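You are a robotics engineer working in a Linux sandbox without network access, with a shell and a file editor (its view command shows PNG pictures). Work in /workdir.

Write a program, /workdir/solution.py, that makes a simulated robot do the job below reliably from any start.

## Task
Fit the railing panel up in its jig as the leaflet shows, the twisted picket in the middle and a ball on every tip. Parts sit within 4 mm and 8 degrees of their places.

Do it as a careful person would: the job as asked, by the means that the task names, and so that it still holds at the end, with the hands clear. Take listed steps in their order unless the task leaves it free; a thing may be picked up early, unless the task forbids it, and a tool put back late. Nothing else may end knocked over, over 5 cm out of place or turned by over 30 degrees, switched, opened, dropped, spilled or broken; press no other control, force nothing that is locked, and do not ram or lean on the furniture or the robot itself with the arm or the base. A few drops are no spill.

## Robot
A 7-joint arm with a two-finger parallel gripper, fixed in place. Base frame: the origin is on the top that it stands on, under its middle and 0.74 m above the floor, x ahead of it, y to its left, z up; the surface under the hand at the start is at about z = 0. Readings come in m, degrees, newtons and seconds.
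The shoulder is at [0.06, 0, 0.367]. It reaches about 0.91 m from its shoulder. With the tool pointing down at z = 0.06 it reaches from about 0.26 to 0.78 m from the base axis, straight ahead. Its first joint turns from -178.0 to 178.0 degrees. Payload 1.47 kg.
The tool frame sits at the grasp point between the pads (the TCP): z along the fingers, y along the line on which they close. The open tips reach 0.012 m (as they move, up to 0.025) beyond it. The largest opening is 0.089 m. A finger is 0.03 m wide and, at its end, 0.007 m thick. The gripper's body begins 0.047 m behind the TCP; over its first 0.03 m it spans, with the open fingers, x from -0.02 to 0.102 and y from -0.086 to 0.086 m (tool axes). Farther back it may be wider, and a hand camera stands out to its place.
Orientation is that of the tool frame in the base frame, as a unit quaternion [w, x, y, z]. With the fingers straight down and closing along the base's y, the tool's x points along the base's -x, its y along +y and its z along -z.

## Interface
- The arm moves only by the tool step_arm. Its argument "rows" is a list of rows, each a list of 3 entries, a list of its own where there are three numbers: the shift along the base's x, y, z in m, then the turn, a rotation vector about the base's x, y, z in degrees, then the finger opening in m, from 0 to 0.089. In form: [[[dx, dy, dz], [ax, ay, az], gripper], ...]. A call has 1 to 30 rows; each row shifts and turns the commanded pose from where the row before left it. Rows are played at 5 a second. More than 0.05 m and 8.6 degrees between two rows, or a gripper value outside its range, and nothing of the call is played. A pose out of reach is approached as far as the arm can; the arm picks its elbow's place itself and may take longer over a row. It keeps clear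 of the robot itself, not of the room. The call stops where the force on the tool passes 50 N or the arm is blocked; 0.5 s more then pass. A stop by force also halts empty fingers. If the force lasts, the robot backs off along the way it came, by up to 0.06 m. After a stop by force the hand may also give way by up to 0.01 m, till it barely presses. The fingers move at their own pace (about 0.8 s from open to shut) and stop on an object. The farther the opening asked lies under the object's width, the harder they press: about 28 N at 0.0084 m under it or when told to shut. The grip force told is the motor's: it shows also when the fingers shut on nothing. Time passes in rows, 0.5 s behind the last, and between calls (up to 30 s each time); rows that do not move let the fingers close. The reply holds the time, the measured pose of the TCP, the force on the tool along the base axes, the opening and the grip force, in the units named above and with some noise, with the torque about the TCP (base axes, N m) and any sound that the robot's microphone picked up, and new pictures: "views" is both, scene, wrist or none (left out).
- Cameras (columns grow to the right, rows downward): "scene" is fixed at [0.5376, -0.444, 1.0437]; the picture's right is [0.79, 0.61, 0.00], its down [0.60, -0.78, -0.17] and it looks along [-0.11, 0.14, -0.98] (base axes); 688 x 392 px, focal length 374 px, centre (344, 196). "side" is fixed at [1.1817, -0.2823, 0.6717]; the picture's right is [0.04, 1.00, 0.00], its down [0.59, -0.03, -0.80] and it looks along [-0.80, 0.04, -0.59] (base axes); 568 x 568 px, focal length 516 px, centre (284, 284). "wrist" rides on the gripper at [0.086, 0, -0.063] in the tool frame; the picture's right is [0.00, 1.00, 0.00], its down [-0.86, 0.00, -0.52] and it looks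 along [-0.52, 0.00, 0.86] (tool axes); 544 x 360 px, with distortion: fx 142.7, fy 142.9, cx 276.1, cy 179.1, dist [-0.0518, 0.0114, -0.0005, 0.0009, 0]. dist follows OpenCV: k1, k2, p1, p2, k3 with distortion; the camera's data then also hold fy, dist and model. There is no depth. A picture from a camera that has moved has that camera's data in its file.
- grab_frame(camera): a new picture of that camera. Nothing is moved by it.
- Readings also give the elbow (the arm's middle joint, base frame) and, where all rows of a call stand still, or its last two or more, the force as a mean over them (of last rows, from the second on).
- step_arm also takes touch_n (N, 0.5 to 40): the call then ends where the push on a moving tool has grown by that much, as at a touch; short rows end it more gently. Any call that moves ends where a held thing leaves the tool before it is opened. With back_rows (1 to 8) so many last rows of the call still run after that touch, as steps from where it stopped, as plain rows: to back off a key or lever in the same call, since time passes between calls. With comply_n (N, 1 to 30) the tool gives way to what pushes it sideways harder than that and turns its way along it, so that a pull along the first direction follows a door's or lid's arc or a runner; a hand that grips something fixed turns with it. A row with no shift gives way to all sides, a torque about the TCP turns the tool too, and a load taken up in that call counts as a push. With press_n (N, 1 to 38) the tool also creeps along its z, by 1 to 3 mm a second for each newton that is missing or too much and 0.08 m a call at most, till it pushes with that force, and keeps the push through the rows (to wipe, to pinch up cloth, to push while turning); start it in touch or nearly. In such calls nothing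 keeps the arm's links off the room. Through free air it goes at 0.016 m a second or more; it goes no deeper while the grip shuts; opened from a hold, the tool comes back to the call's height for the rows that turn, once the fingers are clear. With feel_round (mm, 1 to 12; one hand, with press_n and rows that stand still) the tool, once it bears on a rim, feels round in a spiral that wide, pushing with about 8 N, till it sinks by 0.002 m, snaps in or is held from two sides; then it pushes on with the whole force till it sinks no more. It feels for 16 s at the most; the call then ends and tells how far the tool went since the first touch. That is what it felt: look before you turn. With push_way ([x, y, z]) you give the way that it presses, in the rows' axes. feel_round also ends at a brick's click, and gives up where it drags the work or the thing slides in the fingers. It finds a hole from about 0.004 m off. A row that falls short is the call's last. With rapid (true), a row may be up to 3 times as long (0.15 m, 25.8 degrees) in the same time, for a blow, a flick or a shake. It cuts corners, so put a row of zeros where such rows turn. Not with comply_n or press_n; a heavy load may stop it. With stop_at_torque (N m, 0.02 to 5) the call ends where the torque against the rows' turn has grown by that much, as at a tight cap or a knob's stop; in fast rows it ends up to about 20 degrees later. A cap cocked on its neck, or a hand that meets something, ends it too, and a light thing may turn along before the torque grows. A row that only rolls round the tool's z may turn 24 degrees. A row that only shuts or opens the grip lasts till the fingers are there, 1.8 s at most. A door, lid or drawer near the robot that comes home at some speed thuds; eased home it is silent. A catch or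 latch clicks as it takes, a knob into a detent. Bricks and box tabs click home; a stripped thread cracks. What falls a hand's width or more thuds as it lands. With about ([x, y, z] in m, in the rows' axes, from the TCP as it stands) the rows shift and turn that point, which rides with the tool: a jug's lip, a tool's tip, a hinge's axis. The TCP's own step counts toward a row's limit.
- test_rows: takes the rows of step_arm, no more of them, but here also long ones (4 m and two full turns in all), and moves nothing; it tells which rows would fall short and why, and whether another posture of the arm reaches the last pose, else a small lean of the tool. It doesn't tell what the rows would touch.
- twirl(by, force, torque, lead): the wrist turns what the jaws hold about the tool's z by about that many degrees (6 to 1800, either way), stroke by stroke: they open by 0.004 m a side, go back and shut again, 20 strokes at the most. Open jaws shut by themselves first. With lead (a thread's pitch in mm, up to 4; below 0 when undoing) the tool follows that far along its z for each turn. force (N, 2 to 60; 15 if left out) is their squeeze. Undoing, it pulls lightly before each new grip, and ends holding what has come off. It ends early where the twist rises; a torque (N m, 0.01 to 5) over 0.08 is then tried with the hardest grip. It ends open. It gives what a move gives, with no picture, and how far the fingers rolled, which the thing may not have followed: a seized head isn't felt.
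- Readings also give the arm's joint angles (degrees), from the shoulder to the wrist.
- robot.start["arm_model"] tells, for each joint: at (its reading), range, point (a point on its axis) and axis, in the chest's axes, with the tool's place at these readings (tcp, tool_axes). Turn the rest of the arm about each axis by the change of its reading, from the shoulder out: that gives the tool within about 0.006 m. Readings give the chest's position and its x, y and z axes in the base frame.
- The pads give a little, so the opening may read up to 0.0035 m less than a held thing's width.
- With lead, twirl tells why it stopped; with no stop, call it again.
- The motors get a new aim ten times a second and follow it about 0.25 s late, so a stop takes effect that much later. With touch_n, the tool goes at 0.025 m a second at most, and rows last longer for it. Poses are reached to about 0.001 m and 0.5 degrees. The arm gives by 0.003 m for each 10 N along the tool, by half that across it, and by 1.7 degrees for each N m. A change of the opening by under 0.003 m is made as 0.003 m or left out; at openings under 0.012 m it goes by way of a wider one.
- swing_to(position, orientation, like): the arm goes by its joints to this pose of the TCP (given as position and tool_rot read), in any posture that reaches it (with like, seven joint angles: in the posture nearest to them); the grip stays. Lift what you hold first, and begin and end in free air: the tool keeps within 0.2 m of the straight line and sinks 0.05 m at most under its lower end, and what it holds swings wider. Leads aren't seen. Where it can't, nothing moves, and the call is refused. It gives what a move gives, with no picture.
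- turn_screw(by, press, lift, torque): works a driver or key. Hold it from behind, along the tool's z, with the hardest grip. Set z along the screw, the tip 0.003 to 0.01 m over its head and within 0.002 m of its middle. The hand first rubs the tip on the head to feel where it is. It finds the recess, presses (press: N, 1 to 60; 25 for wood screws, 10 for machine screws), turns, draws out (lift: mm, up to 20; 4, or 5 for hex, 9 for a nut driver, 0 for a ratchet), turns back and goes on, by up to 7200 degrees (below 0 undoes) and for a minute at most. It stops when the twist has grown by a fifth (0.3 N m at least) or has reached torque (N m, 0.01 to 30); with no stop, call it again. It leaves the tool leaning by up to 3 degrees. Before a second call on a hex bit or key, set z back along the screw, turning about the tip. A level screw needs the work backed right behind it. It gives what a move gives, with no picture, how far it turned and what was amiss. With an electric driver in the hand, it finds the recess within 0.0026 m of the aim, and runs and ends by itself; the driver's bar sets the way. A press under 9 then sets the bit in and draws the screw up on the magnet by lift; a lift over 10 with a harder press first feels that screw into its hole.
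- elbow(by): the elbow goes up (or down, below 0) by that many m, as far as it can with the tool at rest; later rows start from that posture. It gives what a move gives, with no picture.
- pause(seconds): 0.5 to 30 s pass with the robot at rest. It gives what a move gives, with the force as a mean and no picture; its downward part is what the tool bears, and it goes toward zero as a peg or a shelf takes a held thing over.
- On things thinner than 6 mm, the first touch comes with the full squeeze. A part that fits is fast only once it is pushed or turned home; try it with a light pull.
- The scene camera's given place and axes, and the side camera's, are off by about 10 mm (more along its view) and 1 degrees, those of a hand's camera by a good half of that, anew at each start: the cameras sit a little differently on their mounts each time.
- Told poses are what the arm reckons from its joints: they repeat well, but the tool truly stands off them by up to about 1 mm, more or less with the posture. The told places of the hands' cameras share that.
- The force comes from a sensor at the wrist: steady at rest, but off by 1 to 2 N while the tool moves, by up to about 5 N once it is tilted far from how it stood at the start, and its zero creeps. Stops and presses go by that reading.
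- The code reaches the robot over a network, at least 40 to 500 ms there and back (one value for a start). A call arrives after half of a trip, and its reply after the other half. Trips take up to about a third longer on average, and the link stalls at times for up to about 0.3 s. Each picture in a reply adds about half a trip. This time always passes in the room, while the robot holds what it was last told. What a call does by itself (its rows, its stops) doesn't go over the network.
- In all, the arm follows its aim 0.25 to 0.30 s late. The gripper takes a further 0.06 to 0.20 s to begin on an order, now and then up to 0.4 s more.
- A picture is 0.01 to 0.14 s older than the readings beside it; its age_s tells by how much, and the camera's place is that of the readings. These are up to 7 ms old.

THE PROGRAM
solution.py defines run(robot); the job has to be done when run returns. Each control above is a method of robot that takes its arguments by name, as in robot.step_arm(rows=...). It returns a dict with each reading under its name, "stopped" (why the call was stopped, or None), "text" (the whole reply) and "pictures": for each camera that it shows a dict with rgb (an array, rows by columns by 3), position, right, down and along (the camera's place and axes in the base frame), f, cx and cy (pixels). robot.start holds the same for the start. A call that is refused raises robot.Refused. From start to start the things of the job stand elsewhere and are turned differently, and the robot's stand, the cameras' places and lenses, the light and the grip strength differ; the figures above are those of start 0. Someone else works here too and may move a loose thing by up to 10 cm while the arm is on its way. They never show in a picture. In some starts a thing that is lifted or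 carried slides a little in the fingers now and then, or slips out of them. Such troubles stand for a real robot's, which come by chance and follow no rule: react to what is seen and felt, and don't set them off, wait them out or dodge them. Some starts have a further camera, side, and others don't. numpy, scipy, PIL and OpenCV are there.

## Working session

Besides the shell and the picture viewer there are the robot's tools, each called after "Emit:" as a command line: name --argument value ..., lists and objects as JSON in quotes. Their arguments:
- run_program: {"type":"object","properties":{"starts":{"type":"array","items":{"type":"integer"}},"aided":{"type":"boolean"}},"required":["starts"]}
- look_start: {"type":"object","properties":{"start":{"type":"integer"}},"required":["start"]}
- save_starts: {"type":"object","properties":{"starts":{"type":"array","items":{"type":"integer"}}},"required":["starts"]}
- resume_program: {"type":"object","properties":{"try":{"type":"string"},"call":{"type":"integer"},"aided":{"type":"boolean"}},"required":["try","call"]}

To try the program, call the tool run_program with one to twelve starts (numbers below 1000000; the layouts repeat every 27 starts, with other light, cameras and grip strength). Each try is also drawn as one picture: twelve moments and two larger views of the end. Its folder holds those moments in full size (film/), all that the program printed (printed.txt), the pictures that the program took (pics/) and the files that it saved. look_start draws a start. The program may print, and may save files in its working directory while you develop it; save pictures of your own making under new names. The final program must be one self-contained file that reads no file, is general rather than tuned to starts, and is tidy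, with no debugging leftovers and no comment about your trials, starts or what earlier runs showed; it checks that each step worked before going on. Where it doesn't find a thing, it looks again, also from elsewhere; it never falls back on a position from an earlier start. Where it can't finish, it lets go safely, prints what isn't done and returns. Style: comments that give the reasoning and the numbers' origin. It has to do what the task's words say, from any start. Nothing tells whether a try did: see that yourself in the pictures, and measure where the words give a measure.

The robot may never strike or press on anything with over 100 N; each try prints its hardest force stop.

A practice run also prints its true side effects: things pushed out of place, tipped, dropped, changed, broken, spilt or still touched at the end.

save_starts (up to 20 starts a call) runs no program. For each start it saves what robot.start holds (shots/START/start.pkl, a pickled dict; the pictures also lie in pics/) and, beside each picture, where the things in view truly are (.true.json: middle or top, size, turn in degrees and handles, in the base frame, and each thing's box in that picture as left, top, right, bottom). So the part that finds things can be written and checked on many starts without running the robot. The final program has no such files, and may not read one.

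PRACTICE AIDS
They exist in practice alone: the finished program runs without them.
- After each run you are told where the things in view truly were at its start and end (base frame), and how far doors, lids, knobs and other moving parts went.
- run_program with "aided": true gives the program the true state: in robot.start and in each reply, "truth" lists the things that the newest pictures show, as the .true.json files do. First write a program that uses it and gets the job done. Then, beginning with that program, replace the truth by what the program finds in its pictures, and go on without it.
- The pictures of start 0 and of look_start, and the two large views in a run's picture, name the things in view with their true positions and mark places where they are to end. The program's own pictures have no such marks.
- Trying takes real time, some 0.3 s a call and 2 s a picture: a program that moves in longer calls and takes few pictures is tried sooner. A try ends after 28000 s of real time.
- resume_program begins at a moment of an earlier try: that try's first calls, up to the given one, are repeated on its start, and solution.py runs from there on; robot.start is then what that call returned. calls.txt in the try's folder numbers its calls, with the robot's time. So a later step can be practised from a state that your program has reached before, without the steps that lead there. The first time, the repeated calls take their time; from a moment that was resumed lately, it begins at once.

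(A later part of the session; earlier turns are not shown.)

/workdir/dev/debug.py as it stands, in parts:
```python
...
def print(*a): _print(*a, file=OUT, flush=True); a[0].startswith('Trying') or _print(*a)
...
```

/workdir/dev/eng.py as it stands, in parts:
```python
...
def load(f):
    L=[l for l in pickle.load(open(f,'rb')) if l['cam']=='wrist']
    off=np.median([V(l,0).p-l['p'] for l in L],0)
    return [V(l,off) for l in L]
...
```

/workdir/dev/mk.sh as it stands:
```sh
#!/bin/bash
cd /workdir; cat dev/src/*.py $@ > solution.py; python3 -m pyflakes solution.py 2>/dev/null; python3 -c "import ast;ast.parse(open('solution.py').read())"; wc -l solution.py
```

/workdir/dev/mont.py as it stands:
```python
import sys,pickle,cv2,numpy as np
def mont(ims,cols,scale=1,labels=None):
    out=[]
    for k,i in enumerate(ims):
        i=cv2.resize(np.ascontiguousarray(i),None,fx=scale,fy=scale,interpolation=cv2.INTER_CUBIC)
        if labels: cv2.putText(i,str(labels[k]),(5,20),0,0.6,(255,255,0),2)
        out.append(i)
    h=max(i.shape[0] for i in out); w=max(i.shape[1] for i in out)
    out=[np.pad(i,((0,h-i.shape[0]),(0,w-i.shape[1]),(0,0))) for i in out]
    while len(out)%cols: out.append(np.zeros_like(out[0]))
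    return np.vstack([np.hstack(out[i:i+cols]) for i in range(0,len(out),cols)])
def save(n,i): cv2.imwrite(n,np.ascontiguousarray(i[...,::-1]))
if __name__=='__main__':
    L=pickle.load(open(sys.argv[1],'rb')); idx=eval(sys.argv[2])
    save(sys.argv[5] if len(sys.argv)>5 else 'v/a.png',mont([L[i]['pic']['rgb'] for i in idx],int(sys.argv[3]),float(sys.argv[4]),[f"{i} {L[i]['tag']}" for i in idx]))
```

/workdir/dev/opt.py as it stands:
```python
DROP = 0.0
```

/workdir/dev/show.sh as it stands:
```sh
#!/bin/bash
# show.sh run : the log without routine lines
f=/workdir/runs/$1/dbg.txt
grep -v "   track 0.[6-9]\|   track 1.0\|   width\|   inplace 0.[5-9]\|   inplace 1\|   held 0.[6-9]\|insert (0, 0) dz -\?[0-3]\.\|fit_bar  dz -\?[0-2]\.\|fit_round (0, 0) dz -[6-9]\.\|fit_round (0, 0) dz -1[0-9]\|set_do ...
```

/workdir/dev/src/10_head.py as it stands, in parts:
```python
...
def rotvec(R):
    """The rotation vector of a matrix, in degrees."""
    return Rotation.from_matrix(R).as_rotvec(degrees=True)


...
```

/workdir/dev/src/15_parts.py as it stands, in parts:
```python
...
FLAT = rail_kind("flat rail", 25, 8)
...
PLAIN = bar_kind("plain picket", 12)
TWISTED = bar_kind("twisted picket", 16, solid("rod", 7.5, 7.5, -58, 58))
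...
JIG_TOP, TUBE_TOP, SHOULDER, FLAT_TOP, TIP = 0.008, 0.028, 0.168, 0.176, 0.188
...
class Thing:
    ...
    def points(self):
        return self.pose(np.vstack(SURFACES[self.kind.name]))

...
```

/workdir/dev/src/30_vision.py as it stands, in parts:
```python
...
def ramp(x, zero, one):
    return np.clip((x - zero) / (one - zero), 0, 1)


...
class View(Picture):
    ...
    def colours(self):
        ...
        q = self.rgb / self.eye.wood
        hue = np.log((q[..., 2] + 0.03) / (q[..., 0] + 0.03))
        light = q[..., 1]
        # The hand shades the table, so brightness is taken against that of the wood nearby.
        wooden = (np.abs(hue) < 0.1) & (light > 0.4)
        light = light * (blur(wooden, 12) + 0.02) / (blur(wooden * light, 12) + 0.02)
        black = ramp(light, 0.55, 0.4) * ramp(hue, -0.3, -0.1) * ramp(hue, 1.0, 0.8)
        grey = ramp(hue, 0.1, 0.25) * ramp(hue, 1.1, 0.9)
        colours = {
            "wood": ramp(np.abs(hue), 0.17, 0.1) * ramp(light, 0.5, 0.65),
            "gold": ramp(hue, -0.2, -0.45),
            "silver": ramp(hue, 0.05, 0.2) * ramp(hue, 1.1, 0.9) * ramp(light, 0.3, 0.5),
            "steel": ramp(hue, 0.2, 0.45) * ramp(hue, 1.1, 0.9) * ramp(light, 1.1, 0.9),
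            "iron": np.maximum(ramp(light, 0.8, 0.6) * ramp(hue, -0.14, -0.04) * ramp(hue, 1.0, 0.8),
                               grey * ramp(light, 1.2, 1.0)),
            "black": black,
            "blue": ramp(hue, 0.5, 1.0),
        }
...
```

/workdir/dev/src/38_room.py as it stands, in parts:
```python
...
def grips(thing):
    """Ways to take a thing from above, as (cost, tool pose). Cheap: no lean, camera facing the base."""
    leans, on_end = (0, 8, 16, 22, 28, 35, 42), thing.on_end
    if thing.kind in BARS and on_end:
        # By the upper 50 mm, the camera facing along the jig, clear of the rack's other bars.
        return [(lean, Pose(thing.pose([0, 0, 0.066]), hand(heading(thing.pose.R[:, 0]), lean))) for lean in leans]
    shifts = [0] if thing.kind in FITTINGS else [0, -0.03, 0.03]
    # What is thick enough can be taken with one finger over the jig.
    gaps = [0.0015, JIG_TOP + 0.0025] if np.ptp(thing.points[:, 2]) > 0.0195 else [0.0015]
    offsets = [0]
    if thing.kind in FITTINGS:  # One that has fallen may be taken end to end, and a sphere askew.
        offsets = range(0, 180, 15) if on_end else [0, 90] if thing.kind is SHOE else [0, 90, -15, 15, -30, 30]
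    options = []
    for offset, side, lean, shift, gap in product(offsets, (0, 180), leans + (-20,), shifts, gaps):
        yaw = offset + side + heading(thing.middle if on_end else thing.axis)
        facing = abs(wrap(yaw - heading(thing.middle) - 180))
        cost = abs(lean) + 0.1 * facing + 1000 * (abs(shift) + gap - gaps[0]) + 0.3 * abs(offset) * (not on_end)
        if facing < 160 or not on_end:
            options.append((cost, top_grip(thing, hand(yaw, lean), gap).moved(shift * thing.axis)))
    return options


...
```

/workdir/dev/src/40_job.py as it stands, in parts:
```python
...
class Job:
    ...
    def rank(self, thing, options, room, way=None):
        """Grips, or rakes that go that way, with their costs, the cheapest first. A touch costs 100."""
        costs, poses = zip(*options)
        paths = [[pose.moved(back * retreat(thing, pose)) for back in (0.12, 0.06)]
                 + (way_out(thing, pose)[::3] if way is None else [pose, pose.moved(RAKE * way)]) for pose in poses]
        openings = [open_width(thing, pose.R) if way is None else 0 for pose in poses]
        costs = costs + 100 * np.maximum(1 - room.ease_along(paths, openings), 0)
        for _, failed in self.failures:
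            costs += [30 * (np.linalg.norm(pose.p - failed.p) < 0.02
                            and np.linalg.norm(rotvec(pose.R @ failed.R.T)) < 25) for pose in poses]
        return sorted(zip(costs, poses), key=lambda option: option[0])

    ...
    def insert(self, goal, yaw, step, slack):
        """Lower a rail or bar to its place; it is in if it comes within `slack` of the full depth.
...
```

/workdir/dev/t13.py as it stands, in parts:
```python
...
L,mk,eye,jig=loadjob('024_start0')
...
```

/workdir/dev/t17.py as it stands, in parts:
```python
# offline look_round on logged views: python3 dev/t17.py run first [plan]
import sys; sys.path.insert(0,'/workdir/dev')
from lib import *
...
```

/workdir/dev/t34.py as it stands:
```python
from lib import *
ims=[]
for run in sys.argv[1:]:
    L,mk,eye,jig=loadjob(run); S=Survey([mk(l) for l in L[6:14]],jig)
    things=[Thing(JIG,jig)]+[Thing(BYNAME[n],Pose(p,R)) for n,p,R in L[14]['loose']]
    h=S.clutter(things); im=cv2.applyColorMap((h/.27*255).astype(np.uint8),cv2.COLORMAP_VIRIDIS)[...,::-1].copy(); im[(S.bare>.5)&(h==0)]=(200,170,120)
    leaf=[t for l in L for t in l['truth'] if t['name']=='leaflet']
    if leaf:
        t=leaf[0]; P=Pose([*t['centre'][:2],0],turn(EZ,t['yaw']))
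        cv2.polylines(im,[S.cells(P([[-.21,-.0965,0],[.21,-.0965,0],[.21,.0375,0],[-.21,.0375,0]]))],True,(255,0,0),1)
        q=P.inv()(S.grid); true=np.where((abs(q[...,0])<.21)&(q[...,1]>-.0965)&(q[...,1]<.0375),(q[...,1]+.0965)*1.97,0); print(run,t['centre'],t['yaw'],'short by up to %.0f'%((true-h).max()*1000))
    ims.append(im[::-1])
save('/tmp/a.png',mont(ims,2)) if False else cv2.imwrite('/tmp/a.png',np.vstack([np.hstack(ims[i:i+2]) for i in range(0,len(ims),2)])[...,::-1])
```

View /tmp/a.png

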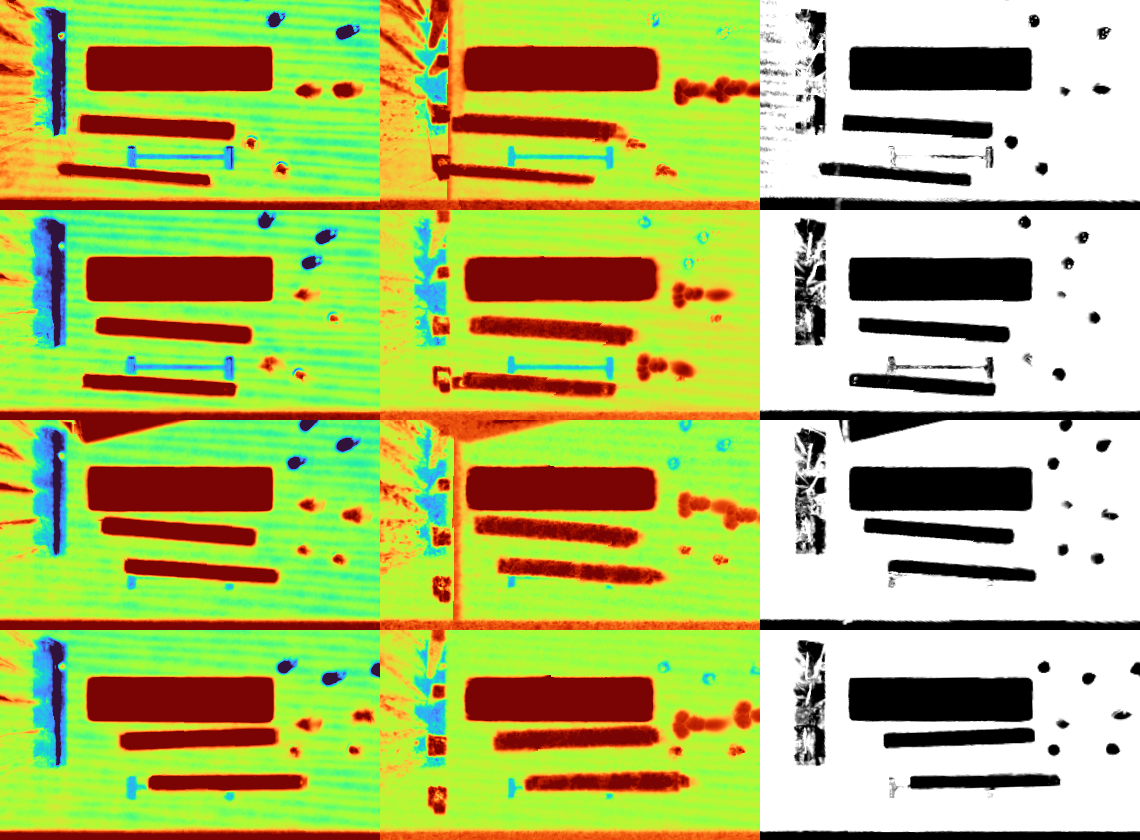

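```bash
cd /workdir/dev; export OMP_NUM_THREADS=1; cat > /tmp/e6.py <<'EOF'
import sys; sys.path.insert(0,'/workdir/dev'); from ed import *
sub(V,'''        colours = {
            "wood": ramp(np.abs(hue), 0.17, 0.1) * ramp(light, 0.5, 0.65),''','''        # The racks differ from the table more in log(green / red): by -0.08, against 0.02 for its grain.
        brown = ramp(np.log((q[..., 1] + 0.03) / (q[..., 0] + 0.03)), -0.035, -0.06)
        colours = {
            "wood": ramp(np.abs(hue), 0.17, 0.1) * ramp(light, 0.5, 0.65) * (1 - brown),''')
sub(J,'''        for _, failed in self.failures:
            costs += [30 * (np.linalg.norm(pose.p - failed.p) < 0.02
                            and np.linalg.norm(rotvec(pose.R @ failed.R.T)) < 25) for pose in poses]''','''        for _, failed in self.failures:  # The fingers come down in the same place when the hand is turned round.
            costs += [40 * (np.linalg.norm(pose.p - failed.p) < 0.02
                            and np.abs(np.diag(pose.R.T @ failed.R)[1:]).min() > 0.9) for pose in poses]''')
EOF
python3 /tmp/e6.py; python3 t34.py 030_start10 030_start3 030_start0 030_start23; python3 t17.py 030_start3 6 " " | cut -c1-200 | grep -v cand; cd ..; echo "DROP = 0.25" > dev/opt.py; dev/mk.sh dev/opt.py dev/debug.py
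```

```text
030_start10 [0.421, -0.033, 0.133] 13.0 short by up to 11
030_start3 [0.556, 0.103, 0.133] 10.0 short by up to 0
030_start0 [0.54, 0.12, 0.133] 7.0 short by up to 0
030_start23 [1.04, -0.094, 0.135] 79.0 short by up to 180
21s new: end p[ 169 -324   99] 0.92; plain[ 170 -274   96] 0.88; end p[ 170 -374   99] 0.84; plain[ 170 -224   96] 0.73; plain[ 170 -174   96] 0.65; tube [ 386 -376   10] 0.86; flat [ 346 -470   12](z
end p[ 169 -324   99] 0.92 72 [ 170 -324  165] y0 l0 0.1s
plain[ 170 -274   96] 0.88 45 [ 170 -274  162] y0 l0 0.1s
end p[ 170 -374   99] 0.84 47 [ 170 -374  165] y0 l0 0.1s
plain[ 170 -224   96] 0.73 70 [ 170 -224  162] y0 l22 0.1s
plain[ 170 -174   96] 0.65 70 [ 170 -174  162] y0 l35 0.1s
tube [ 386 -376   10] 0.86 4 [ 386 -376   25] y177 l0 0.1s
flat [ 346 -470   12](z0.78 h176) 0.68 14 [ 346 -470   35] y176 l0 0.1s
  way [-1.   0.1  0. ] [('25', '[ 361 -478   47] y176 l0'), ('25', '[ 354 -456   47] y266 l0')]
small[ 615 -169   29] 0.99 0 [ 615 -169   29] y165 l0 0.2s
small[ 751 -193   29] 0.99 8 [ 753 -193   29] y166 l8 0.2s
small[ 562 -113   29] 0.95 0 [ 562 -113   29] y169 l0 0.2s
large[ 673 -306   34] 0.93 0 [ 673 -306   34] y156 l0 0.2s
large[ 746 -303   35] 0.92 16 [ 748 -303   35] y158 l16 0.2s
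1906 solution.py
```

View /tmp/a.png

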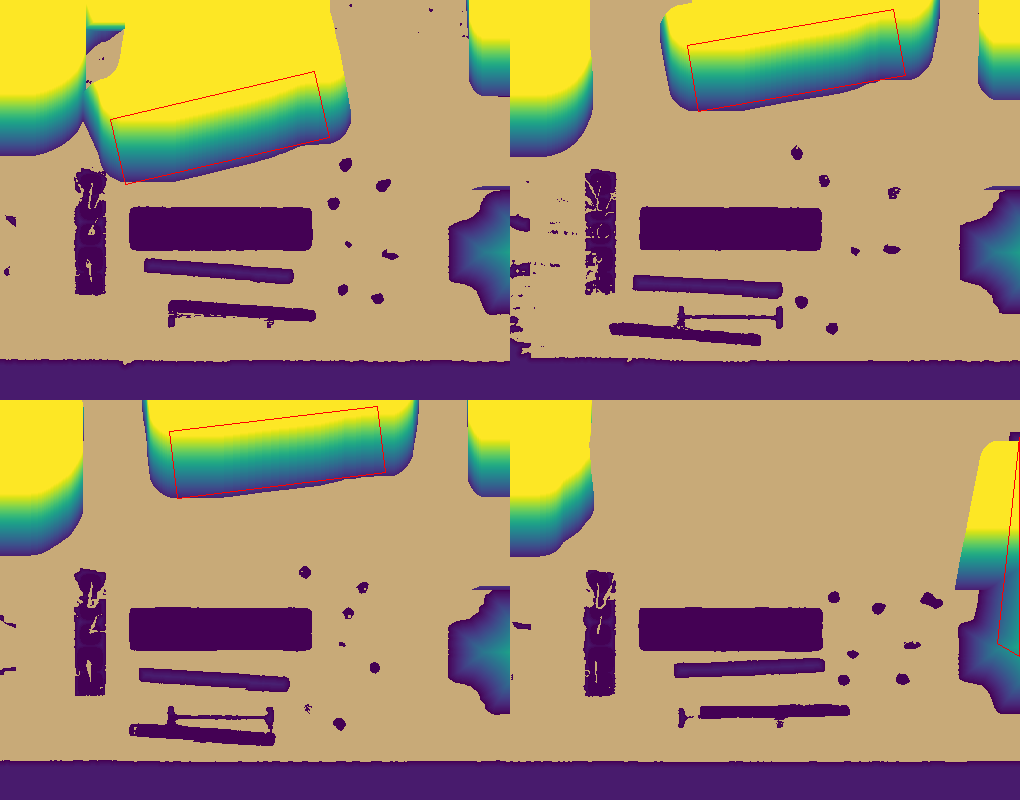

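```bash
cd /workdir; cat > /tmp/e7.py <<'EOF'
import sys; sys.path.insert(0,'/workdir/dev'); from ed import *
sub(R,'''    gaps = [0.0015, JIG_TOP + 0.0025] if np.ptp(thing.points[:, 2]) > 0.0195 else [0.0015]''','''    gaps = [0.0015] if thing.kind in (FLAT, PLAIN, TWISTED) else [0.0015, JIG_TOP + 0.0025]''')
EOF
python3 /tmp/e7.py; dev/mk.sh dev/opt.py dev/debug.py
```

```text
1906 solution.py
```

Emit:
run_program --starts '[29,36,41,51]' --aided true

```text
start 29: the program ran to its end; ended at 4237 s after 2012 calls; force stops 0; side effects: none; picture: runs/031_start29/film.png
truly, at the start (base frame, m): punched tube rail middle [0.435, -0.349, 0.01], turned 4.0 degrees; punched flat rail middle [0.465, -0.486, 0.004], turned -2.0 degrees; end post middle [0.17, -0.374, 0.098], turned 0.0 degrees; end post middle [0.17, -0.324, 0.098], turned 0.0 degrees; plain picket middle [0.17, -0.274, 0.094], turned 0.0 degrees; twisted picket middle [0.17, -0.224, 0.094], turned 0.0 degrees; plain picket middle [0.17, -0.174, 0.094], turned 0.0 degrees; cast picket shoe middle [0.636, -0.373, 0.012], turned 22.0 degrees; cast picket shoe middle [0.724, -0.399, 0.012], turned -6.0 degrees; large ball finial middle [0.587, -0.172, 0.026], turned -11.0 degrees; small ball finial middle [0.652, -0.165, 0.02], turned 7.0 degrees; small ball finial middle [0.769, -0.282, 0.02], turned 24.0 degrees; small ball finial middle [0.704, -0.251, 0.02], turned -1.0 degrees; large ball finial middle [0.698, -0.315, 0.026], turned -15.0 degrees
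truly, at the end (base frame, m): punched tube rail middle [0.43, -0.264, 0.018], turned 0.0 degrees; punched flat rail middle [0.465, -0.486, 0.004], turned -2.0 degrees; end post middle [0.3, -0.264, 0.098], turned 0.0 degrees; end post middle [0.56, -0.264, 0.098], turned 0.0 degrees; plain picket middle [0.495, -0.264, 0.098], turned 0.0 degrees; twisted picket middle [0.365, -0.264, 0.098], turned 0.0 degrees; plain picket middle [0.311, -0.364, 0.006], turned 120.0 degrees; cast picket shoe middle [0.636, -0.373, 0.012], turned 22.0 degrees; cast picket shoe middle [0.551, -0.364, 0.012], turned -7.0 degrees; large ball finial middle [0.587, -0.172, 0.026], turned -11.0 degrees; small ball finial middle [0.652, -0.165, 0.02], turned 7.0 degrees; small ball finial middle [0.53, -0.164, 0.02], turned 14.0 degrees; small ball finial middle [0.704, -0.251, 0.02], turned -1.0 degrees; large ball finial middle [0.698, -0.315, 0.026], turned -15.0 degrees
Not fitted: twisted picket, shoe, shoe, flat rail, large ball, large ball, small ball, small ball, small ball

start 36: the program ran to its end; ended at 1099 s after 535 calls; force stops 0; side effects: rl shoe1 was dropped, not set down; rl shoe0 was dropped, not set down; picture: runs/031_start36/film.png
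truly, at the start (base frame, m): punched tube rail middle [0.393, -0.36, 0.01], turned -2.0 degrees; punched flat rail middle [0.505, -0.462, 0.015], turned 10.0 degrees; end post middle [0.17, -0.374, 0.098], turned 0.0 degrees; end post middle [0.17, -0.324, 0.098], turned 0.0 degrees; plain picket middle [0.17, -0.274, 0.094], turned 0.0 degrees; twisted picket middle [0.17, -0.224, 0.094], turned 0.0 degrees; plain picket middle [0.17, -0.174, 0.094], turned 0.0 degrees; cast picket shoe middle [0.589, -0.344, 0.012], turned 2.0 degrees; cast picket shoe middle [0.741, -0.372, 0.012], turned -11.0 degrees; large ball finial middle [0.667, -0.302, 0.026], turned -14.0 degrees; small ball finial middle [0.632, -0.153, 0.02], turned 22.0 degrees; small ball finial middle [0.678, -0.222, 0.02], turned 27.0 degrees; small ball finial middle [0.702, -0.086, 0.02], turned -4.0 degrees; large ball finial middle [0.775, -0.3, 0.026], turned -12.0 degrees
truly, at the end (base frame, m): punched tube rail middle [0.43, -0.264, 0.018], turned 0.0 degrees; punched flat rail middle [0.43, -0.264, 0.172], turned 0.0 degrees; end post middle [0.3, -0.264, 0.098], turned 3.0 degrees; end post middle [0.56, -0.264, 0.098], turned 3.0 degrees; plain picket middle [0.494, -0.264, 0.098], turned 0.0 degrees; twisted picket middle [0.43, -0.264, 0.098], turned 2.0 degrees; plain picket middle [0.365, -0.264, 0.098], turned 2.0 degrees; cast picket shoe middle [0.365, -0.264, 0.04], turned -87.0 degrees; cast picket shoe middle [0.495, -0.264, 0.04], turned -88.0 degrees; large ball finial middle [0.56, -0.264, 0.202], turned -88.0 degrees; small ball finial middle [0.365, -0.264, 0.196], turned -88.0 degrees; small ball finial middle [0.494, -0.263, 0.196], turned 3.0 degrees; small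 ball finial middle [0.43, -0.264, 0.196], turned -88.0 degrees; large ball finial middle [0.3, -0.265, 0.202], turned -87.0 degrees
The panel is fitted up.

start 41: the program ran to its end; ended at 3261 s after 1494 calls; force stops 0; side effects: none; picture: runs/031_start41/film.png
truly, at the start (base frame, m): punched tube rail middle [0.466, -0.395, 0.01], turned -6.0 degrees; punched flat rail middle [0.342, -0.471, 0.011], turned -4.0 degrees; end post middle [0.17, -0.374, 0.098], turned 0.0 degrees; end post middle [0.17, -0.324, 0.098], turned 0.0 degrees; plain picket middle [0.17, -0.274, 0.094], turned 0.0 degrees; twisted picket middle [0.17, -0.224, 0.094], turned 0.0 degrees; plain picket middle [0.17, -0.174, 0.094], turned 0.0 degrees; cast picket shoe middle [0.667, -0.395, 0.012], turned -30.0 degrees; cast picket shoe middle [0.799, -0.272, 0.012], turned 5.0 degrees; large ball finial middle [0.651, -0.302, 0.026], turned 6.0 degrees; small ball finial middle [0.561, -0.114, 0.02], turned 13.0 degrees; small ball finial middle [0.63, -0.128, 0.02], turned 7.0 degrees; small ball finial middle [0.726, -0.206, 0.02], turned -31.0 degrees; large ball finial middle [0.735, -0.294, 0.026], turned -25.0 degrees; leaflet middle [0.609, 0.202, 0.133], turned 0.0 degrees
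truly, at the end (base frame, m): punched tube rail middle [0.371, -0.354, 0.015], turned -10.0 degrees; punched flat rail middle [0.342, -0.471, 0.011], turned -4.0 degrees; end post middle [0.17, -0.374, 0.098], turned 0.0 degrees; end post middle [0.17, -0.324, 0.098], turned 0.0 degrees; plain picket middle [0.17, -0.274, 0.094], turned 0.0 degrees; twisted picket middle [0.17, -0.224, 0.094], turned 0.0 degrees; plain picket middle [0.17, -0.174, 0.094], turned 0.0 degrees; cast picket shoe middle [0.667, -0.395, 0.012], turned -30.0 degrees; cast picket shoe middle [0.799, -0.272, 0.012], turned 5.0 degrees; large ball finial middle [0.651, -0.302, 0.026], turned 6.0 degrees; small ball finial middle [0.561, -0.114, 0.02], turned 13.0 degrees; small ball finial middle [0.63, -0.128, 0.02], turned 7.0 degrees; small ball finial middle [0.726, -0.206, 0.02], turned -31.0 degrees; large ball finial middle [0.735, -0.294, 0.026], turned -25.0 degrees
solution.py:1877: RuntimeWarning: invalid value encountered in arcsin
  _p('   track %.2f' % seen.score, 'holes %.2f roll %.0f' % (holes_match([view], seen), np.degrees(np.arcsin(seen.pose.R[2, 1]))) if thing.kind in RAILS else '', 'd', (seen.middle - thing.middle) * 1000, _err(s.last, seen))
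Not fitted: tube rail, end post, end post, plain picket, twisted picket, plain picket, shoe, shoe, flat rail, large ball, large ball, small ball, small ball, small ball

start 51: the program ran to its end; ended at 4360 s after 2473 calls; force stops 0; side effects: none; picture: runs/031_start51/film.png
truly, at the start (base frame, m): punched tube rail middle [0.344, 0.428, 0.01], turned 91.0 degrees; punched flat rail middle [0.453, 0.395, 0.016], turned 95.0 degrees; end post middle [0.374, 0.17, 0.098], turned 90.0 degrees; end post middle [0.324, 0.17, 0.098], turned 90.0 degrees; plain picket middle [0.274, 0.17, 0.094], turned 90.0 degrees; twisted picket middle [0.224, 0.17, 0.094], turned 90.0 degrees; plain picket middle [0.174, 0.17, 0.094], turned 90.0 degrees; cast picket shoe middle [0.428, 0.673, 0.012], turned 66.0 degrees; cast picket shoe middle [0.277, 0.742, 0.012], turned 63.0 degrees; large ball finial middle [0.416, 0.585, 0.026], turned 102.0 degrees; small ball finial middle [0.186, 0.557, 0.02], turned 118.0 degrees; small ball finial middle [0.188, 0.604, 0.02], turned 110.0 degrees; small ball finial middle [0.182, 0.714, 0.02], turned 91.0 degrees; large ball finial middle [0.32, 0.675, 0.026], turned 59.0 degrees
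truly, at the end (base frame, m): punched tube rail middle [0.264, 0.43, 0.018], turned 90.0 degrees; punched flat rail middle [0.264, 0.43, 0.172], turned 90.0 degrees; end post middle [0.264, 0.3, 0.098], turned 93.0 degrees; end post middle [0.264, 0.56, 0.098], turned 93.0 degrees; plain picket middle [0.264, 0.495, 0.098], turned 91.0 degrees; twisted picket middle [0.264, 0.43, 0.098], turned 93.0 degrees; plain picket middle [0.264, 0.365, 0.098], turned -178.0 degrees; cast picket shoe middle [0.264, 0.365, 0.04], turned 1.0 degrees; cast picket shoe middle [0.264, 0.495, 0.04], turned 1.0 degrees; large ball finial middle [0.264, 0.561, 0.202], turned 2.0 degrees; small ball finial middle [0.264, 0.366, 0.196], turned 2.0 degrees; small ball finial middle [0.254, 0.476, 0.196], turned -4.0 degrees; small ball finial middle [0.264, 0.431, 0.196], turned 2.0 degrees; large ball finial middle [0.264, 0.301, 0.202], turned 3.0 degrees
Not fitted: small ball
```

```bash
cd /workdir; for s in 29 36 41 51; do grep DROP runs/031_start$s/dbg.txt | cut -c1-80; echo; done; dev/show.sh 031_start36 | uniq | head -50; grep -c thud runs/030_start*/dbg.txt
```

```text
[c147 v37] DROP plain picket [ 208 -186  244] y0 l35

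[c180 v48] DROP plain picket [ 211 -186  244] y0 l35
[c316 v82] DROP shoe [ 444 -308  299] y51 l6

[c46 v16] DROP tube rail [ 448 -304   74] y178 l-0

[c46 v16] DROP tube rail [286 430  74] y270 l-0
[c437 v102] DROP small ball [253 474 288] y158 l0

[c14 v5] jig [ 429.7 -264. 0.1] 0.18 mount [-2. -0.3 5.5]
[c60 v21] track 0.04 d [ 0.2 -1. -0. ] err[-69.2 47.7 0.6] tilt 0
Trying again: the shoe is not where it was
[c79 v29] ROUND 2s kept 12 of 12; missing 0; shoe[ 658 -392 12] 1.00
[c97 v32] LAID 0s shoe[ 550 -364 12] 1.00
[c113 v35] LAID 0s large[ 570 -164 35] 1.00
[c180 v48] DROP plain picket [ 211 -186 244] y0 l35
Trying again: test drop
[c185 v49] NOT IN PLACE 0.12 plain picket [ 0.3 -0.1 -0.1]
[c188 v50] NOT IN PLACE 0.16 plain picket [-0. 0.9 0. ]
[c192 v51] NOT IN PLACE 0.10 plain picket [ 0.5 -0.3 0.1]
[c211 v59] ROUND 2s kept 10 of 10; missing 0; plain[ 211 -185 92] 0.93
[c214 v60] track 0.51 d [-0.2 -3. 0.1] err[-0.7 -1.9 2.2] tilt 0
[c215 v61] track 0.48 d [ 0.9 -0.7 0.3] err[0.4 0.3 2.4] tilt 0
[c217 v62] track 0.53 d [-0.4 -1.7 1. ] err[-0.9 -0.7 3.1] tilt 0
[c297 v78] fit_round (0, 0) dz -50.8 [ 494 -264 161] y75 l1
[c302 v79] FETCH t=636 shoe[ 658 -392 12] 1.08 cost 11 [ 657 -391 27] y119 l8
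[c316 v82] TEXT step_arm heard: thud
[c316 v82] DROP shoe [ 444 -308 299] y51 l6
Trying again: test drop
[c321 v83] NOT IN PLACE 0.08 shoe [0.1 0.3 0. ]
[c324 v84] NOT IN PLACE 0.03 shoe [ 0.9 -1.8 -0.1]
[c328 v85] NOT IN PLACE 0.33 shoe [-4.1 -1.3 -0.4]
[c347 v93] ROUND 2s kept 6 of 6; missing 0; shoe[ 476 -405 13] 1.00
[c360 v97] held 1.00 d [-0.5 0.2 -0.2] [-0. -2.6 -0. ] err[0.8 0.5 1.7] tilt 0
[c366 v97] fit_round (0, 0) dz -50.7 [ 365 -264 163] y107 l3
[c367 v97] TEXT step_arm heard: thud
[c399 v106] track 0.35 d [-0.2 0.3 0.1] err[-1.6 1.1 0.8] tilt 0
[c425 v111] track 0.43 d [ 0.1 -0. 0.1] err[-0. -0.2 2. ] tilt 0
The panel is fitted up.
[c535 v133] END t=1099 cpu=57
runs/030_start0/dbg.txt:2
runs/030_start10/dbg.txt:0
runs/030_start23/dbg.txt:2
runs/030_start3/dbg.txt:4
```

```bash
cd /workdir; ls runs/031_start36 runs/031_start36/film; grep -l "dropped" -r runs/*/*.txt | head; sed -n '290,300p;364,369p' runs/031_start36/calls.txt | cut -c1-220; sed -n '296,300p' runs/031_start36/joints.txt; sed -n '257,260p' runs/030_start10/joints.txt; grep -n "thud" runs/031_start51/dbg.txt runs/02[5-9]*/dbg.txt | head -30 | cut -c1-120
```

```text
runs/031_start36:
cal.pkl
calls.txt
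dbg.txt
film
film.png
joints.txt
log.pkl
pics
printed.txt
solution.py

runs/031_start36/film:
00_0s.png
01_35s.png
02_67s.png
03_135s.png
04_196s.png
05_274s.png
06_341s.png
07_476s.png
08_658s.png
09_811s.png
10_954s.png
11_1099s.png
290 610.2 s step_arm
291 612.0 s step_arm
292 613.4 s step_arm
293 614.8 s step_arm
294 616.7 s step_arm
295 622.7 s step_arm
296 623.9 s step_arm
297 628.7 s step_arm
298 630.8 s step_arm
299 632.4 s step_arm
300 633.6 s step_arm
364 761.7 s step_arm
365 762.9 s step_arm
366 768.0 s step_arm
367 769.8 s step_arm
368 771.5 s step_arm
369 772.8 s step_arm
296 step_arm 623.9 [ 495 -263  202] [-32  16   2 118  -2  45  76]  g28.8
297 step_arm 628.7 [ 494 -264  161] [-32  21   1 120  -2  39  76]  g28.8
298 step_arm 630.8 [ 494 -264  161] [-32  21   1 120  -2  39  76]  g42.7
299 step_arm 632.4 [ 495 -264  221] [-32  14   1 117  -2  48  75]  g42.7
300 step_arm 633.6 [ 494 -264  269] [-31  10   0 114  -1  55  75]  g59.5
257 step_arm 504.1 [ 494 -263  203] [-36  16   6 119  -3  44  37]  g28.8
258 step_arm 509.0 [ 494 -263  163] [-36  20   5 120  -3  39  38]  g28.8
259 step_arm 510.8 [ 494 -263  163] [-36  20   5 120  -3  39  38]  g42.8
260 step_arm 512.2 [ 494 -263  223] [-36  14   5 118  -2  47  37]  g42.8
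runs/031_start51/dbg.txt:93:[c298 v73] TEXT step_arm heard: thud
runs/028_start0/dbg.txt:141:[c559 v164] TEXT step_arm heard: thud
runs/029_start10/dbg.txt:94:[c274 v71] TEXT step_arm heard: thud
runs/029_start23/dbg.txt:102:[c300 v62] TEXT step_arm heard: thud
runs/029_start23/dbg.txt:114:[c346 v67] TEXT step_arm heard: thud
runs/029_start3/dbg.txt:73:[c215 v61] TEXT step_arm heard: thud
runs/029_start3/dbg.txt:158:[c480 v146] TEXT step_arm heard: thud, thud
```

```bash
cd /workdir; ls dev/*.png dev/*leaf* 2>/dev/null | head; python3 - <<'EOF'
import sys; sys.path.insert(0,'/workdir/dev')
from lib import *
best=None
for s,n in ((2,'side'),(22,'side'),(10,'side'),(2,'scene'),(22,'scene'),(19,'scene'),(0,'scene')):
    import os,json
    for f in glob.glob(f'/workdir/shots/{s}/pics/*{n}.true.json'):
        d=json.load(open(f)); d=d['things'] if isinstance(d,dict) else d
        print(s,n,[t.get('box') for t in d if t['name']=='leaflet'])
EOF
ls runs/00[1-9]* -d
```

```text
dev/o.png
2 side [[356, 114, 568, 414]]
22 side [[357, 112, 568, 405]]
10 side [[316, 116, 559, 403]]
2 scene [[287, 27, 462, 146]]
22 scene [[212, 0, 429, 139]]
19 scene [[399, 22, 587, 219]]
0 scene []
runs/002_start1
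runs/004_start0
runs/005_start2
runs/005_start23
runs/006_start0
runs/007_start0
runs/008_start0
runs/009_start0
```

```bash
cd /workdir; cat > solution.py <<'EOF'
def run(robot):
    z = [0, 0, 0]
    for rows in ([[z, z, 0.043]] * 4, [[[0, 0, 0.015], z, 0.043]] * 6):
        r = robot.step_arm(rows=rows, views="scene")
        print(r["position"], [l for l in r["text"].split("\n") if "heard" in l])
EOF
```

```text
(no output)
```

Emit:
resume_program --try "031_start36" --call 297

```text
start 36: the program ran to its end; ended at 633 s after 2 calls; force stops 0; side effects: none; picture: runs/032_start36/film.png
truly, at the start (base frame, m): punched tube rail middle [0.393, -0.36, 0.01], turned -2.0 degrees; punched flat rail middle [0.505, -0.462, 0.015], turned 10.0 degrees; end post middle [0.17, -0.374, 0.098], turned 0.0 degrees; end post middle [0.17, -0.324, 0.098], turned 0.0 degrees; plain picket middle [0.17, -0.274, 0.094], turned 0.0 degrees; twisted picket middle [0.17, -0.224, 0.094], turned 0.0 degrees; plain picket middle [0.17, -0.174, 0.094], turned 0.0 degrees; cast picket shoe middle [0.589, -0.344, 0.012], turned 2.0 degrees; cast picket shoe middle [0.741, -0.372, 0.012], turned -11.0 degrees; large ball finial middle [0.667, -0.302, 0.026], turned -14.0 degrees; small ball finial middle [0.632, -0.153, 0.02], turned 22.0 degrees; small ball finial middle [0.678, -0.222, 0.02], turned 27.0 degrees; small ball finial middle [0.702, -0.086, 0.02], turned -4.0 degrees; large ball finial middle [0.775, -0.3, 0.026], turned -12.0 degrees
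truly, at the end (base frame, m): punched tube rail middle [0.43, -0.264, 0.018], turned 0.0 degrees; punched flat rail middle [0.505, -0.462, 0.015], turned 10.0 degrees; end post middle [0.3, -0.264, 0.098], turned 0.0 degrees; end post middle [0.559, -0.264, 0.098], turned 0.0 degrees; plain picket middle [0.495, -0.264, 0.098], turned 1.0 degrees; twisted picket middle [0.43, -0.264, 0.098], turned 0.0 degrees; plain picket middle [0.364, -0.264, 0.098], turned 0.0 degrees; cast picket shoe middle [0.658, -0.392, 0.012], turned -2.0 degrees; cast picket shoe middle [0.495, -0.264, 0.04], turned -87.0 degrees; large ball finial middle [0.667, -0.302, 0.026], turned -14.0 degrees; small ball finial middle [0.632, -0.153, 0.02], turned 22.0 degrees; small ball finial middle [0.678, -0.222, 0.02], turned 27.0 degrees; small ball finial middle [0.702, -0.086, 0.02], turned -4.0 degrees; large ball finial middle [0.571, -0.165, 0.026], turned -21.0 degrees; leaflet middle [0.468, 0.104, 0.133], turned -20.0 degrees
[0.4946, -0.2636, 0.1613] []
[0.4944, -0.263, 0.2519] []
```

```bash
cd /workdir; cat > solution.py <<'EOF'
def run(robot):
    robot.pause(seconds=3)
EOF
```

```text
(no output)
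```

Emit:
resume_program --try "031_start36" --call 321

```text
start 36: the program ran to its end; ended at 675 s after 1 calls; force stops 0; side effects: none; picture: runs/033_start36/film.png
truly, at the start (base frame, m): punched tube rail middle [0.393, -0.36, 0.01], turned -2.0 degrees; punched flat rail middle [0.505, -0.462, 0.015], turned 10.0 degrees; end post middle [0.17, -0.374, 0.098], turned 0.0 degrees; end post middle [0.17, -0.324, 0.098], turned 0.0 degrees; plain picket middle [0.17, -0.274, 0.094], turned 0.0 degrees; twisted picket middle [0.17, -0.224, 0.094], turned 0.0 degrees; plain picket middle [0.17, -0.174, 0.094], turned 0.0 degrees; cast picket shoe middle [0.589, -0.344, 0.012], turned 2.0 degrees; cast picket shoe middle [0.741, -0.372, 0.012], turned -11.0 degrees; large ball finial middle [0.667, -0.302, 0.026], turned -14.0 degrees; small ball finial middle [0.632, -0.153, 0.02], turned 22.0 degrees; small ball finial middle [0.678, -0.222, 0.02], turned 27.0 degrees; small ball finial middle [0.702, -0.086, 0.02], turned -4.0 degrees; large ball finial middle [0.775, -0.3, 0.026], turned -12.0 degrees
truly, at the end (base frame, m): punched tube rail middle [0.43, -0.264, 0.018], turned 0.0 degrees; punched flat rail middle [0.505, -0.462, 0.015], turned 10.0 degrees; end post middle [0.3, -0.264, 0.098], turned 0.0 degrees; end post middle [0.559, -0.264, 0.098], turned 0.0 degrees; plain picket middle [0.495, -0.264, 0.098], turned 1.0 degrees; twisted picket middle [0.43, -0.264, 0.098], turned 0.0 degrees; plain picket middle [0.364, -0.264, 0.098], turned 0.0 degrees; cast picket shoe middle [0.476, -0.405, 0.012], turned -42.0 degrees; cast picket shoe middle [0.495, -0.264, 0.04], turned -87.0 degrees; large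 ball finial middle [0.667, -0.302, 0.026], turned -14.0 degrees; small ball finial middle [0.632, -0.153, 0.02], turned 22.0 degrees; small ball finial middle [0.678, -0.222, 0.02], turned 27.0 degrees; small ball finial middle [0.702, -0.086, 0.02], turned -4.0 degrees; large ball finial middle [0.571, -0.165, 0.026], turned -21.0 degrees; leaflet middle [0.468, 0.104, 0.133], turned -20.0 degrees
```

Emit:
resume_program --try "031_start36" --call 372

```text
start 36: the program ran to its end; ended at 781 s after 1 calls; force stops 0; side effects: rl shoe0 was dropped, not set down; rl shoe1 was dropped, not set down; picture: runs/034_start36/film.png
truly, at the start (base frame, m): punched tube rail middle [0.393, -0.36, 0.01], turned -2.0 degrees; punched flat rail middle [0.505, -0.462, 0.015], turned 10.0 degrees; end post middle [0.17, -0.374, 0.098], turned 0.0 degrees; end post middle [0.17, -0.324, 0.098], turned 0.0 degrees; plain picket middle [0.17, -0.274, 0.094], turned 0.0 degrees; twisted picket middle [0.17, -0.224, 0.094], turned 0.0 degrees; plain picket middle [0.17, -0.174, 0.094], turned 0.0 degrees; cast picket shoe middle [0.589, -0.344, 0.012], turned 2.0 degrees; cast picket shoe middle [0.741, -0.372, 0.012], turned -11.0 degrees; large ball finial middle [0.667, -0.302, 0.026], turned -14.0 degrees; small ball finial middle [0.632, -0.153, 0.02], turned 22.0 degrees; small ball finial middle [0.678, -0.222, 0.02], turned 27.0 degrees; small ball finial middle [0.702, -0.086, 0.02], turned -4.0 degrees; large ball finial middle [0.775, -0.3, 0.026], turned -12.0 degrees
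truly, at the end (base frame, m): punched tube rail middle [0.43, -0.264, 0.018], turned 0.0 degrees; punched flat rail middle [0.505, -0.462, 0.015], turned 10.0 degrees; end post middle [0.3, -0.264, 0.098], turned 0.0 degrees; end post middle [0.559, -0.263, 0.098], turned 0.0 degrees; plain picket middle [0.495, -0.264, 0.098], turned 1.0 degrees; twisted picket middle [0.43, -0.264, 0.098], turned 0.0 degrees; plain picket middle [0.365, -0.264, 0.098], turned 2.0 degrees; cast picket shoe middle [0.364, -0.264, 0.04], turned -87.0 degrees; cast picket shoe middle [0.495, -0.264, 0.04], turned -87.0 degrees; large ball finial middle [0.667, -0.302, 0.026], turned -14.0 degrees; small ball finial middle [0.632, -0.153, 0.02], turned 22.0 degrees; small ball finial middle [0.678, -0.222, 0.02], turned 27.0 degrees; small ball finial middle [0.702, -0.086, 0.02], turned -4.0 degrees; large ball finial middle [0.571, -0.165, 0.026], turned -21.0 degrees; leaflet middle [0.468, 0.104, 0.133], turned -20.0 degrees
```

```bash
cd /workdir; ls dev; grep -l RESUME dev/* 2>/dev/null; grep -c "left the tool" runs/031_start51/dbg.txt; grep "fit_round.*dz -[45]" runs/031_start51/dbg.txt runs/029*/dbg.txt runs/028*/dbg.txt | cut -c1-110
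```

```text
ba1.pkl
ba1.py
ba2.pkl
ba2.py
base.py
col.py
collect.py
debug.py
e1.py
e2.py
e3.py
e4.py
e5.py
ed.py
eng.py
exp1.py
exp2.py
f1.py
f2.py
fk.py
gfit.py
lay.py
lib.py
mk.sh
mont.py
o.png
opt.py
post.py
show.sh
src
src_029
t1.py
t10.py
t11.py
t12.py
t13.py
t14.py
t15.py
t16.py
t17.py
t18.py
t19.py
t2.py
t20.py
t21.py
t22.py
t23.py
t24.py
t25.py
t26.py
t27.py
t28.py
t29.py
t3.py
t30.py
t31.py
t32.py
t33.py
t34.py
t35.py
t36.py
t37.py
t38.py
t39.py
t4.py
t5.py
t6.py
t7.py
t8.py
t9.py
vis0.py
dev/debug.py
0
runs/031_start51/dbg.txt:[c297 v73]    fit_round (1, 0) dz -49.9 [263 496 162] y175 l1
runs/031_start51/dbg.txt:[c324 v78]    fit_round (0, 0) dz -49.6 [262 364 166] y175 l15
runs/029_start10/dbg.txt:[c243 v66]    fit_round (0, 0) dz -50.0 [ 494 -265  164] y39 l3
runs/029_start10/dbg.txt:[c266 v71]    fit_round (0, 0) dz -4.2 [ 363 -264  212] y138 l11
runs/029_start10/dbg.txt:[c273 v71]    fit_round (1, 0) dz -50.2 [ 366 -264  166] y61 l11
runs/029_start10/dbg.txt:[c483 v122]    fit_round (0, 0) dz -4.4 [ 364 -265  218] y138 l0
runs/029_start10/dbg.txt:[c546 v132]    fit_round (0, 0) dz -4.5 [ 495 -267  213] y138 l8
runs/029_start10/dbg.txt:[c553 v132]    fit_round (1, 0) dz -4.4 [ 497 -266  213] y138 l8
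runs/029_start10/dbg.txt:[c562 v132]    fit_round (-1, 0) dz -4.6 [ 494 -266  213] y138 l8
runs/029_start23/dbg.txt:[c261 v62]    fit_round (0, 0) dz -4.7 [ 496 -265  209] y29 l4
runs/029_start23/dbg.txt:[c264 v62]    fit_round (0, 0) dz -4.6 [ 497 -267  209] y29 l4
runs/029_start23/dbg.txt:[c267 v62]    fit_round (0, 0) dz -4.4 [ 498 -267  209] y29 l4
runs/029_start23/dbg.txt:[c274 v62]    fit_round (1, 0) dz -4.7 [ 498 -266  209] y31 l4
runs/029_start23/dbg.txt:[c277 v62]    fit_round (1, 0) dz -4.7 [ 498 -265  209] y32 l4
runs/029_start23/dbg.txt:[c280 v62]    fit_round (1, 0) dz -4.6 [ 499 -266  209] y33 l4
runs/029_start23/dbg.txt:[c299 v62]    fit_round (0, 1) dz -49.7 [ 494 -262  164] y114 l4
runs/029_start3/dbg.txt:[c214 v61]    fit_round (0, 0) dz -50.9 [ 495 -264  161] y60 l3
runs/029_start3/dbg.txt:[c233 v66]    fit_round (0, 0) dz -49.6 [ 366 -264  165] y52 l9
runs/028_start0/dbg.txt:[c454 v136]    fit_round (-1, 0) dz -4.6 [ 299 -264  217] y117 l-1
runs/028_start0/dbg.txt:[c462 v136]    fit_round (0, 1) dz -4.5 [ 300 -263  217] y118 l-2
runs/028_start0/dbg.txt:[c467 v136]    fit_round (0, -1) dz -5.3 [ 301 -266  216] y118 l-1
runs/028_start0/dbg.txt:[c486 v137]    fit_round (-1, 0) dz -4.0 [ 297 -266  220] y37 l2
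```

```bash
cd /workdir; cat > dev/res.py <<'EOF'
# res.py RUN CALL [extra python] : build solution.py to go on from that call
import sys,pickle,os,numpy as np
run,call=sys.argv[1],int(sys.argv[2]); L=pickle.load(open(f'/workdir/runs/{run}/log.pkl','rb')); c=pickle.load(open(f'/workdir/runs/{run}/cal.pkl','rb'))
l=[x for x in L if x['call']>=call and x['tag']!='inspect'][0]
def plain(x):
    if isinstance(x,dict): return {k:plain(v) for k,v in x.items()}
    if isinstance(x,(list,tuple)): return [plain(v) for v in x]
    return x.tolist() if hasattr(x,'tolist') else x
c['fitted']=l['fitted']; print(c['fitted'])
open('/tmp/res_opt.py','w').write('RESUME = %r\n%s\n'%(plain(c),'\n'.join(sys.argv[3:])))
os.system('/workdir/dev/mk.sh /tmp/res_opt.py dev/debug.py')
EOF
python3 dev/res.py 031_start36 302 "STEPS = STEPS[:8]"
```

```text
1907 solution.py
[('tube rail', 0), ('shoe', 1), ('end post', 2), ('plain picket', 1), ('plain picket', -1), ('end post', -2), ('twisted picket', 0)]
```

Emit:
resume_program --try "031_start36" --call 302 --aided true

```text
start 36: the program ran to its end; ended at 759 s after 65 calls; force stops 0; side effects: none; picture: runs/035_start36/film.png
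truly, at the start (base frame, m): punched tube rail middle [0.393, -0.36, 0.01], turned -2.0 degrees; punched flat rail middle [0.505, -0.462, 0.015], turned 10.0 degrees; end post middle [0.17, -0.374, 0.098], turned 0.0 degrees; end post middle [0.17, -0.324, 0.098], turned 0.0 degrees; plain picket middle [0.17, -0.274, 0.094], turned 0.0 degrees; twisted picket middle [0.17, -0.224, 0.094], turned 0.0 degrees; plain picket middle [0.17, -0.174, 0.094], turned 0.0 degrees; cast picket shoe middle [0.589, -0.344, 0.012], turned 2.0 degrees; cast picket shoe middle [0.741, -0.372, 0.012], turned -11.0 degrees; large ball finial middle [0.667, -0.302, 0.026], turned -14.0 degrees; small ball finial middle [0.632, -0.153, 0.02], turned 22.0 degrees; small ball finial middle [0.678, -0.222, 0.02], turned 27.0 degrees; small ball finial middle [0.702, -0.086, 0.02], turned -4.0 degrees; large ball finial middle [0.775, -0.3, 0.026], turned -12.0 degrees
truly, at the end (base frame, m): punched tube rail middle [0.43, -0.264, 0.018], turned 0.0 degrees; punched flat rail middle [0.505, -0.46, 0.015], turned 8.0 degrees; end post middle [0.3, -0.264, 0.098], turned 0.0 degrees; end post middle [0.559, -0.263, 0.098], turned 0.0 degrees; plain picket middle [0.495, -0.264, 0.098], turned 1.0 degrees; twisted picket middle [0.43, -0.264, 0.098], turned 0.0 degrees; plain picket middle [0.365, -0.264, 0.098], turned 2.0 degrees; cast picket shoe middle [0.365, -0.264, 0.04], turned -87.0 degrees; cast picket shoe middle [0.495, -0.264, 0.04], turned -87.0 degrees; large ball finial middle [0.667, -0.302, 0.026], turned -14.0 degrees; small ball finial middle [0.632, -0.153, 0.02], turned 22.0 degrees; small ball finial middle [0.678, -0.222, 0.02], turned 27.0 degrees; small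 ball finial middle [0.702, -0.086, 0.02], turned -4.0 degrees; large ball finial middle [0.571, -0.165, 0.026], turned -21.0 degrees
The panel is fitted up.
```

```bash
cd /workdir; cat > solution.py <<'EOF'
def run(robot):
    z = [0, 0, 0]
    r = robot.step_arm(rows=[[[0, 0, -0.002], z, 0.017]] * 8, touch_n=5)
    print(r["position"], r["stopped"], r["wrist_force"])
    for rows in ([[z, z, 0.043]] * 4, [[[0, 0, 0.015], z, 0.043]] * 7):
        r = robot.step_arm(rows=rows, views="both")
        print(r["position"], [l for l in r["text"].split("\n") if "heard" in l])
    robot.pause(seconds=5)
EOF
```

```text
(no output)
```

Emit:
resume_program --try "031_start36" --call 366

```text
start 36: the program ran to its end; ended at 781 s after 4 calls; force stops 0; side effects: none; picture: runs/036_start36/film.png
truly, at the start (base frame, m): punched tube rail middle [0.393, -0.36, 0.01], turned -2.0 degrees; punched flat rail middle [0.505, -0.462, 0.015], turned 10.0 degrees; end post middle [0.17, -0.374, 0.098], turned 0.0 degrees; end post middle [0.17, -0.324, 0.098], turned 0.0 degrees; plain picket middle [0.17, -0.274, 0.094], turned 0.0 degrees; twisted picket middle [0.17, -0.224, 0.094], turned 0.0 degrees; plain picket middle [0.17, -0.174, 0.094], turned 0.0 degrees; cast picket shoe middle [0.589, -0.344, 0.012], turned 2.0 degrees; cast picket shoe middle [0.741, -0.372, 0.012], turned -11.0 degrees; large ball finial middle [0.667, -0.302, 0.026], turned -14.0 degrees; small ball finial middle [0.632, -0.153, 0.02], turned 22.0 degrees; small ball finial middle [0.678, -0.222, 0.02], turned 27.0 degrees; small ball finial middle [0.702, -0.086, 0.02], turned -4.0 degrees; large ball finial middle [0.775, -0.3, 0.026], turned -12.0 degrees
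truly, at the end (base frame, m): punched tube rail middle [0.43, -0.264, 0.018], turned 0.0 degrees; punched flat rail middle [0.505, -0.462, 0.015], turned 10.0 degrees; end post middle [0.3, -0.264, 0.098], turned 0.0 degrees; end post middle [0.559, -0.263, 0.098], turned 0.0 degrees; plain picket middle [0.495, -0.264, 0.098], turned 1.0 degrees; twisted picket middle [0.43, -0.264, 0.098], turned 0.0 degrees; plain picket middle [0.365, -0.264, 0.098], turned -1.0 degrees; cast picket shoe middle [0.365, -0.264, 0.04], turned -91.0 degrees; cast picket shoe middle [0.495, -0.264, 0.04], turned -87.0 degrees; large ball finial middle [0.667, -0.302, 0.026], turned -14.0 degrees; small ball finial middle [0.632, -0.153, 0.02], turned 22.0 degrees; small ball finial middle [0.678, -0.222, 0.02], turned 27.0 degrees; small ball finial middle [0.702, -0.086, 0.02], turned -4.0 degrees; large ball finial middle [0.571, -0.165, 0.026], turned -21.0 degrees; leaflet middle [0.468, 0.104, 0.133], turned -20.0 degrees
[0.365, -0.2642, 0.1475] None [0.5, 0.4, -0.3]
[0.3649, -0.2641, 0.1472] []
[0.3646, -0.2644, 0.2529] []
```

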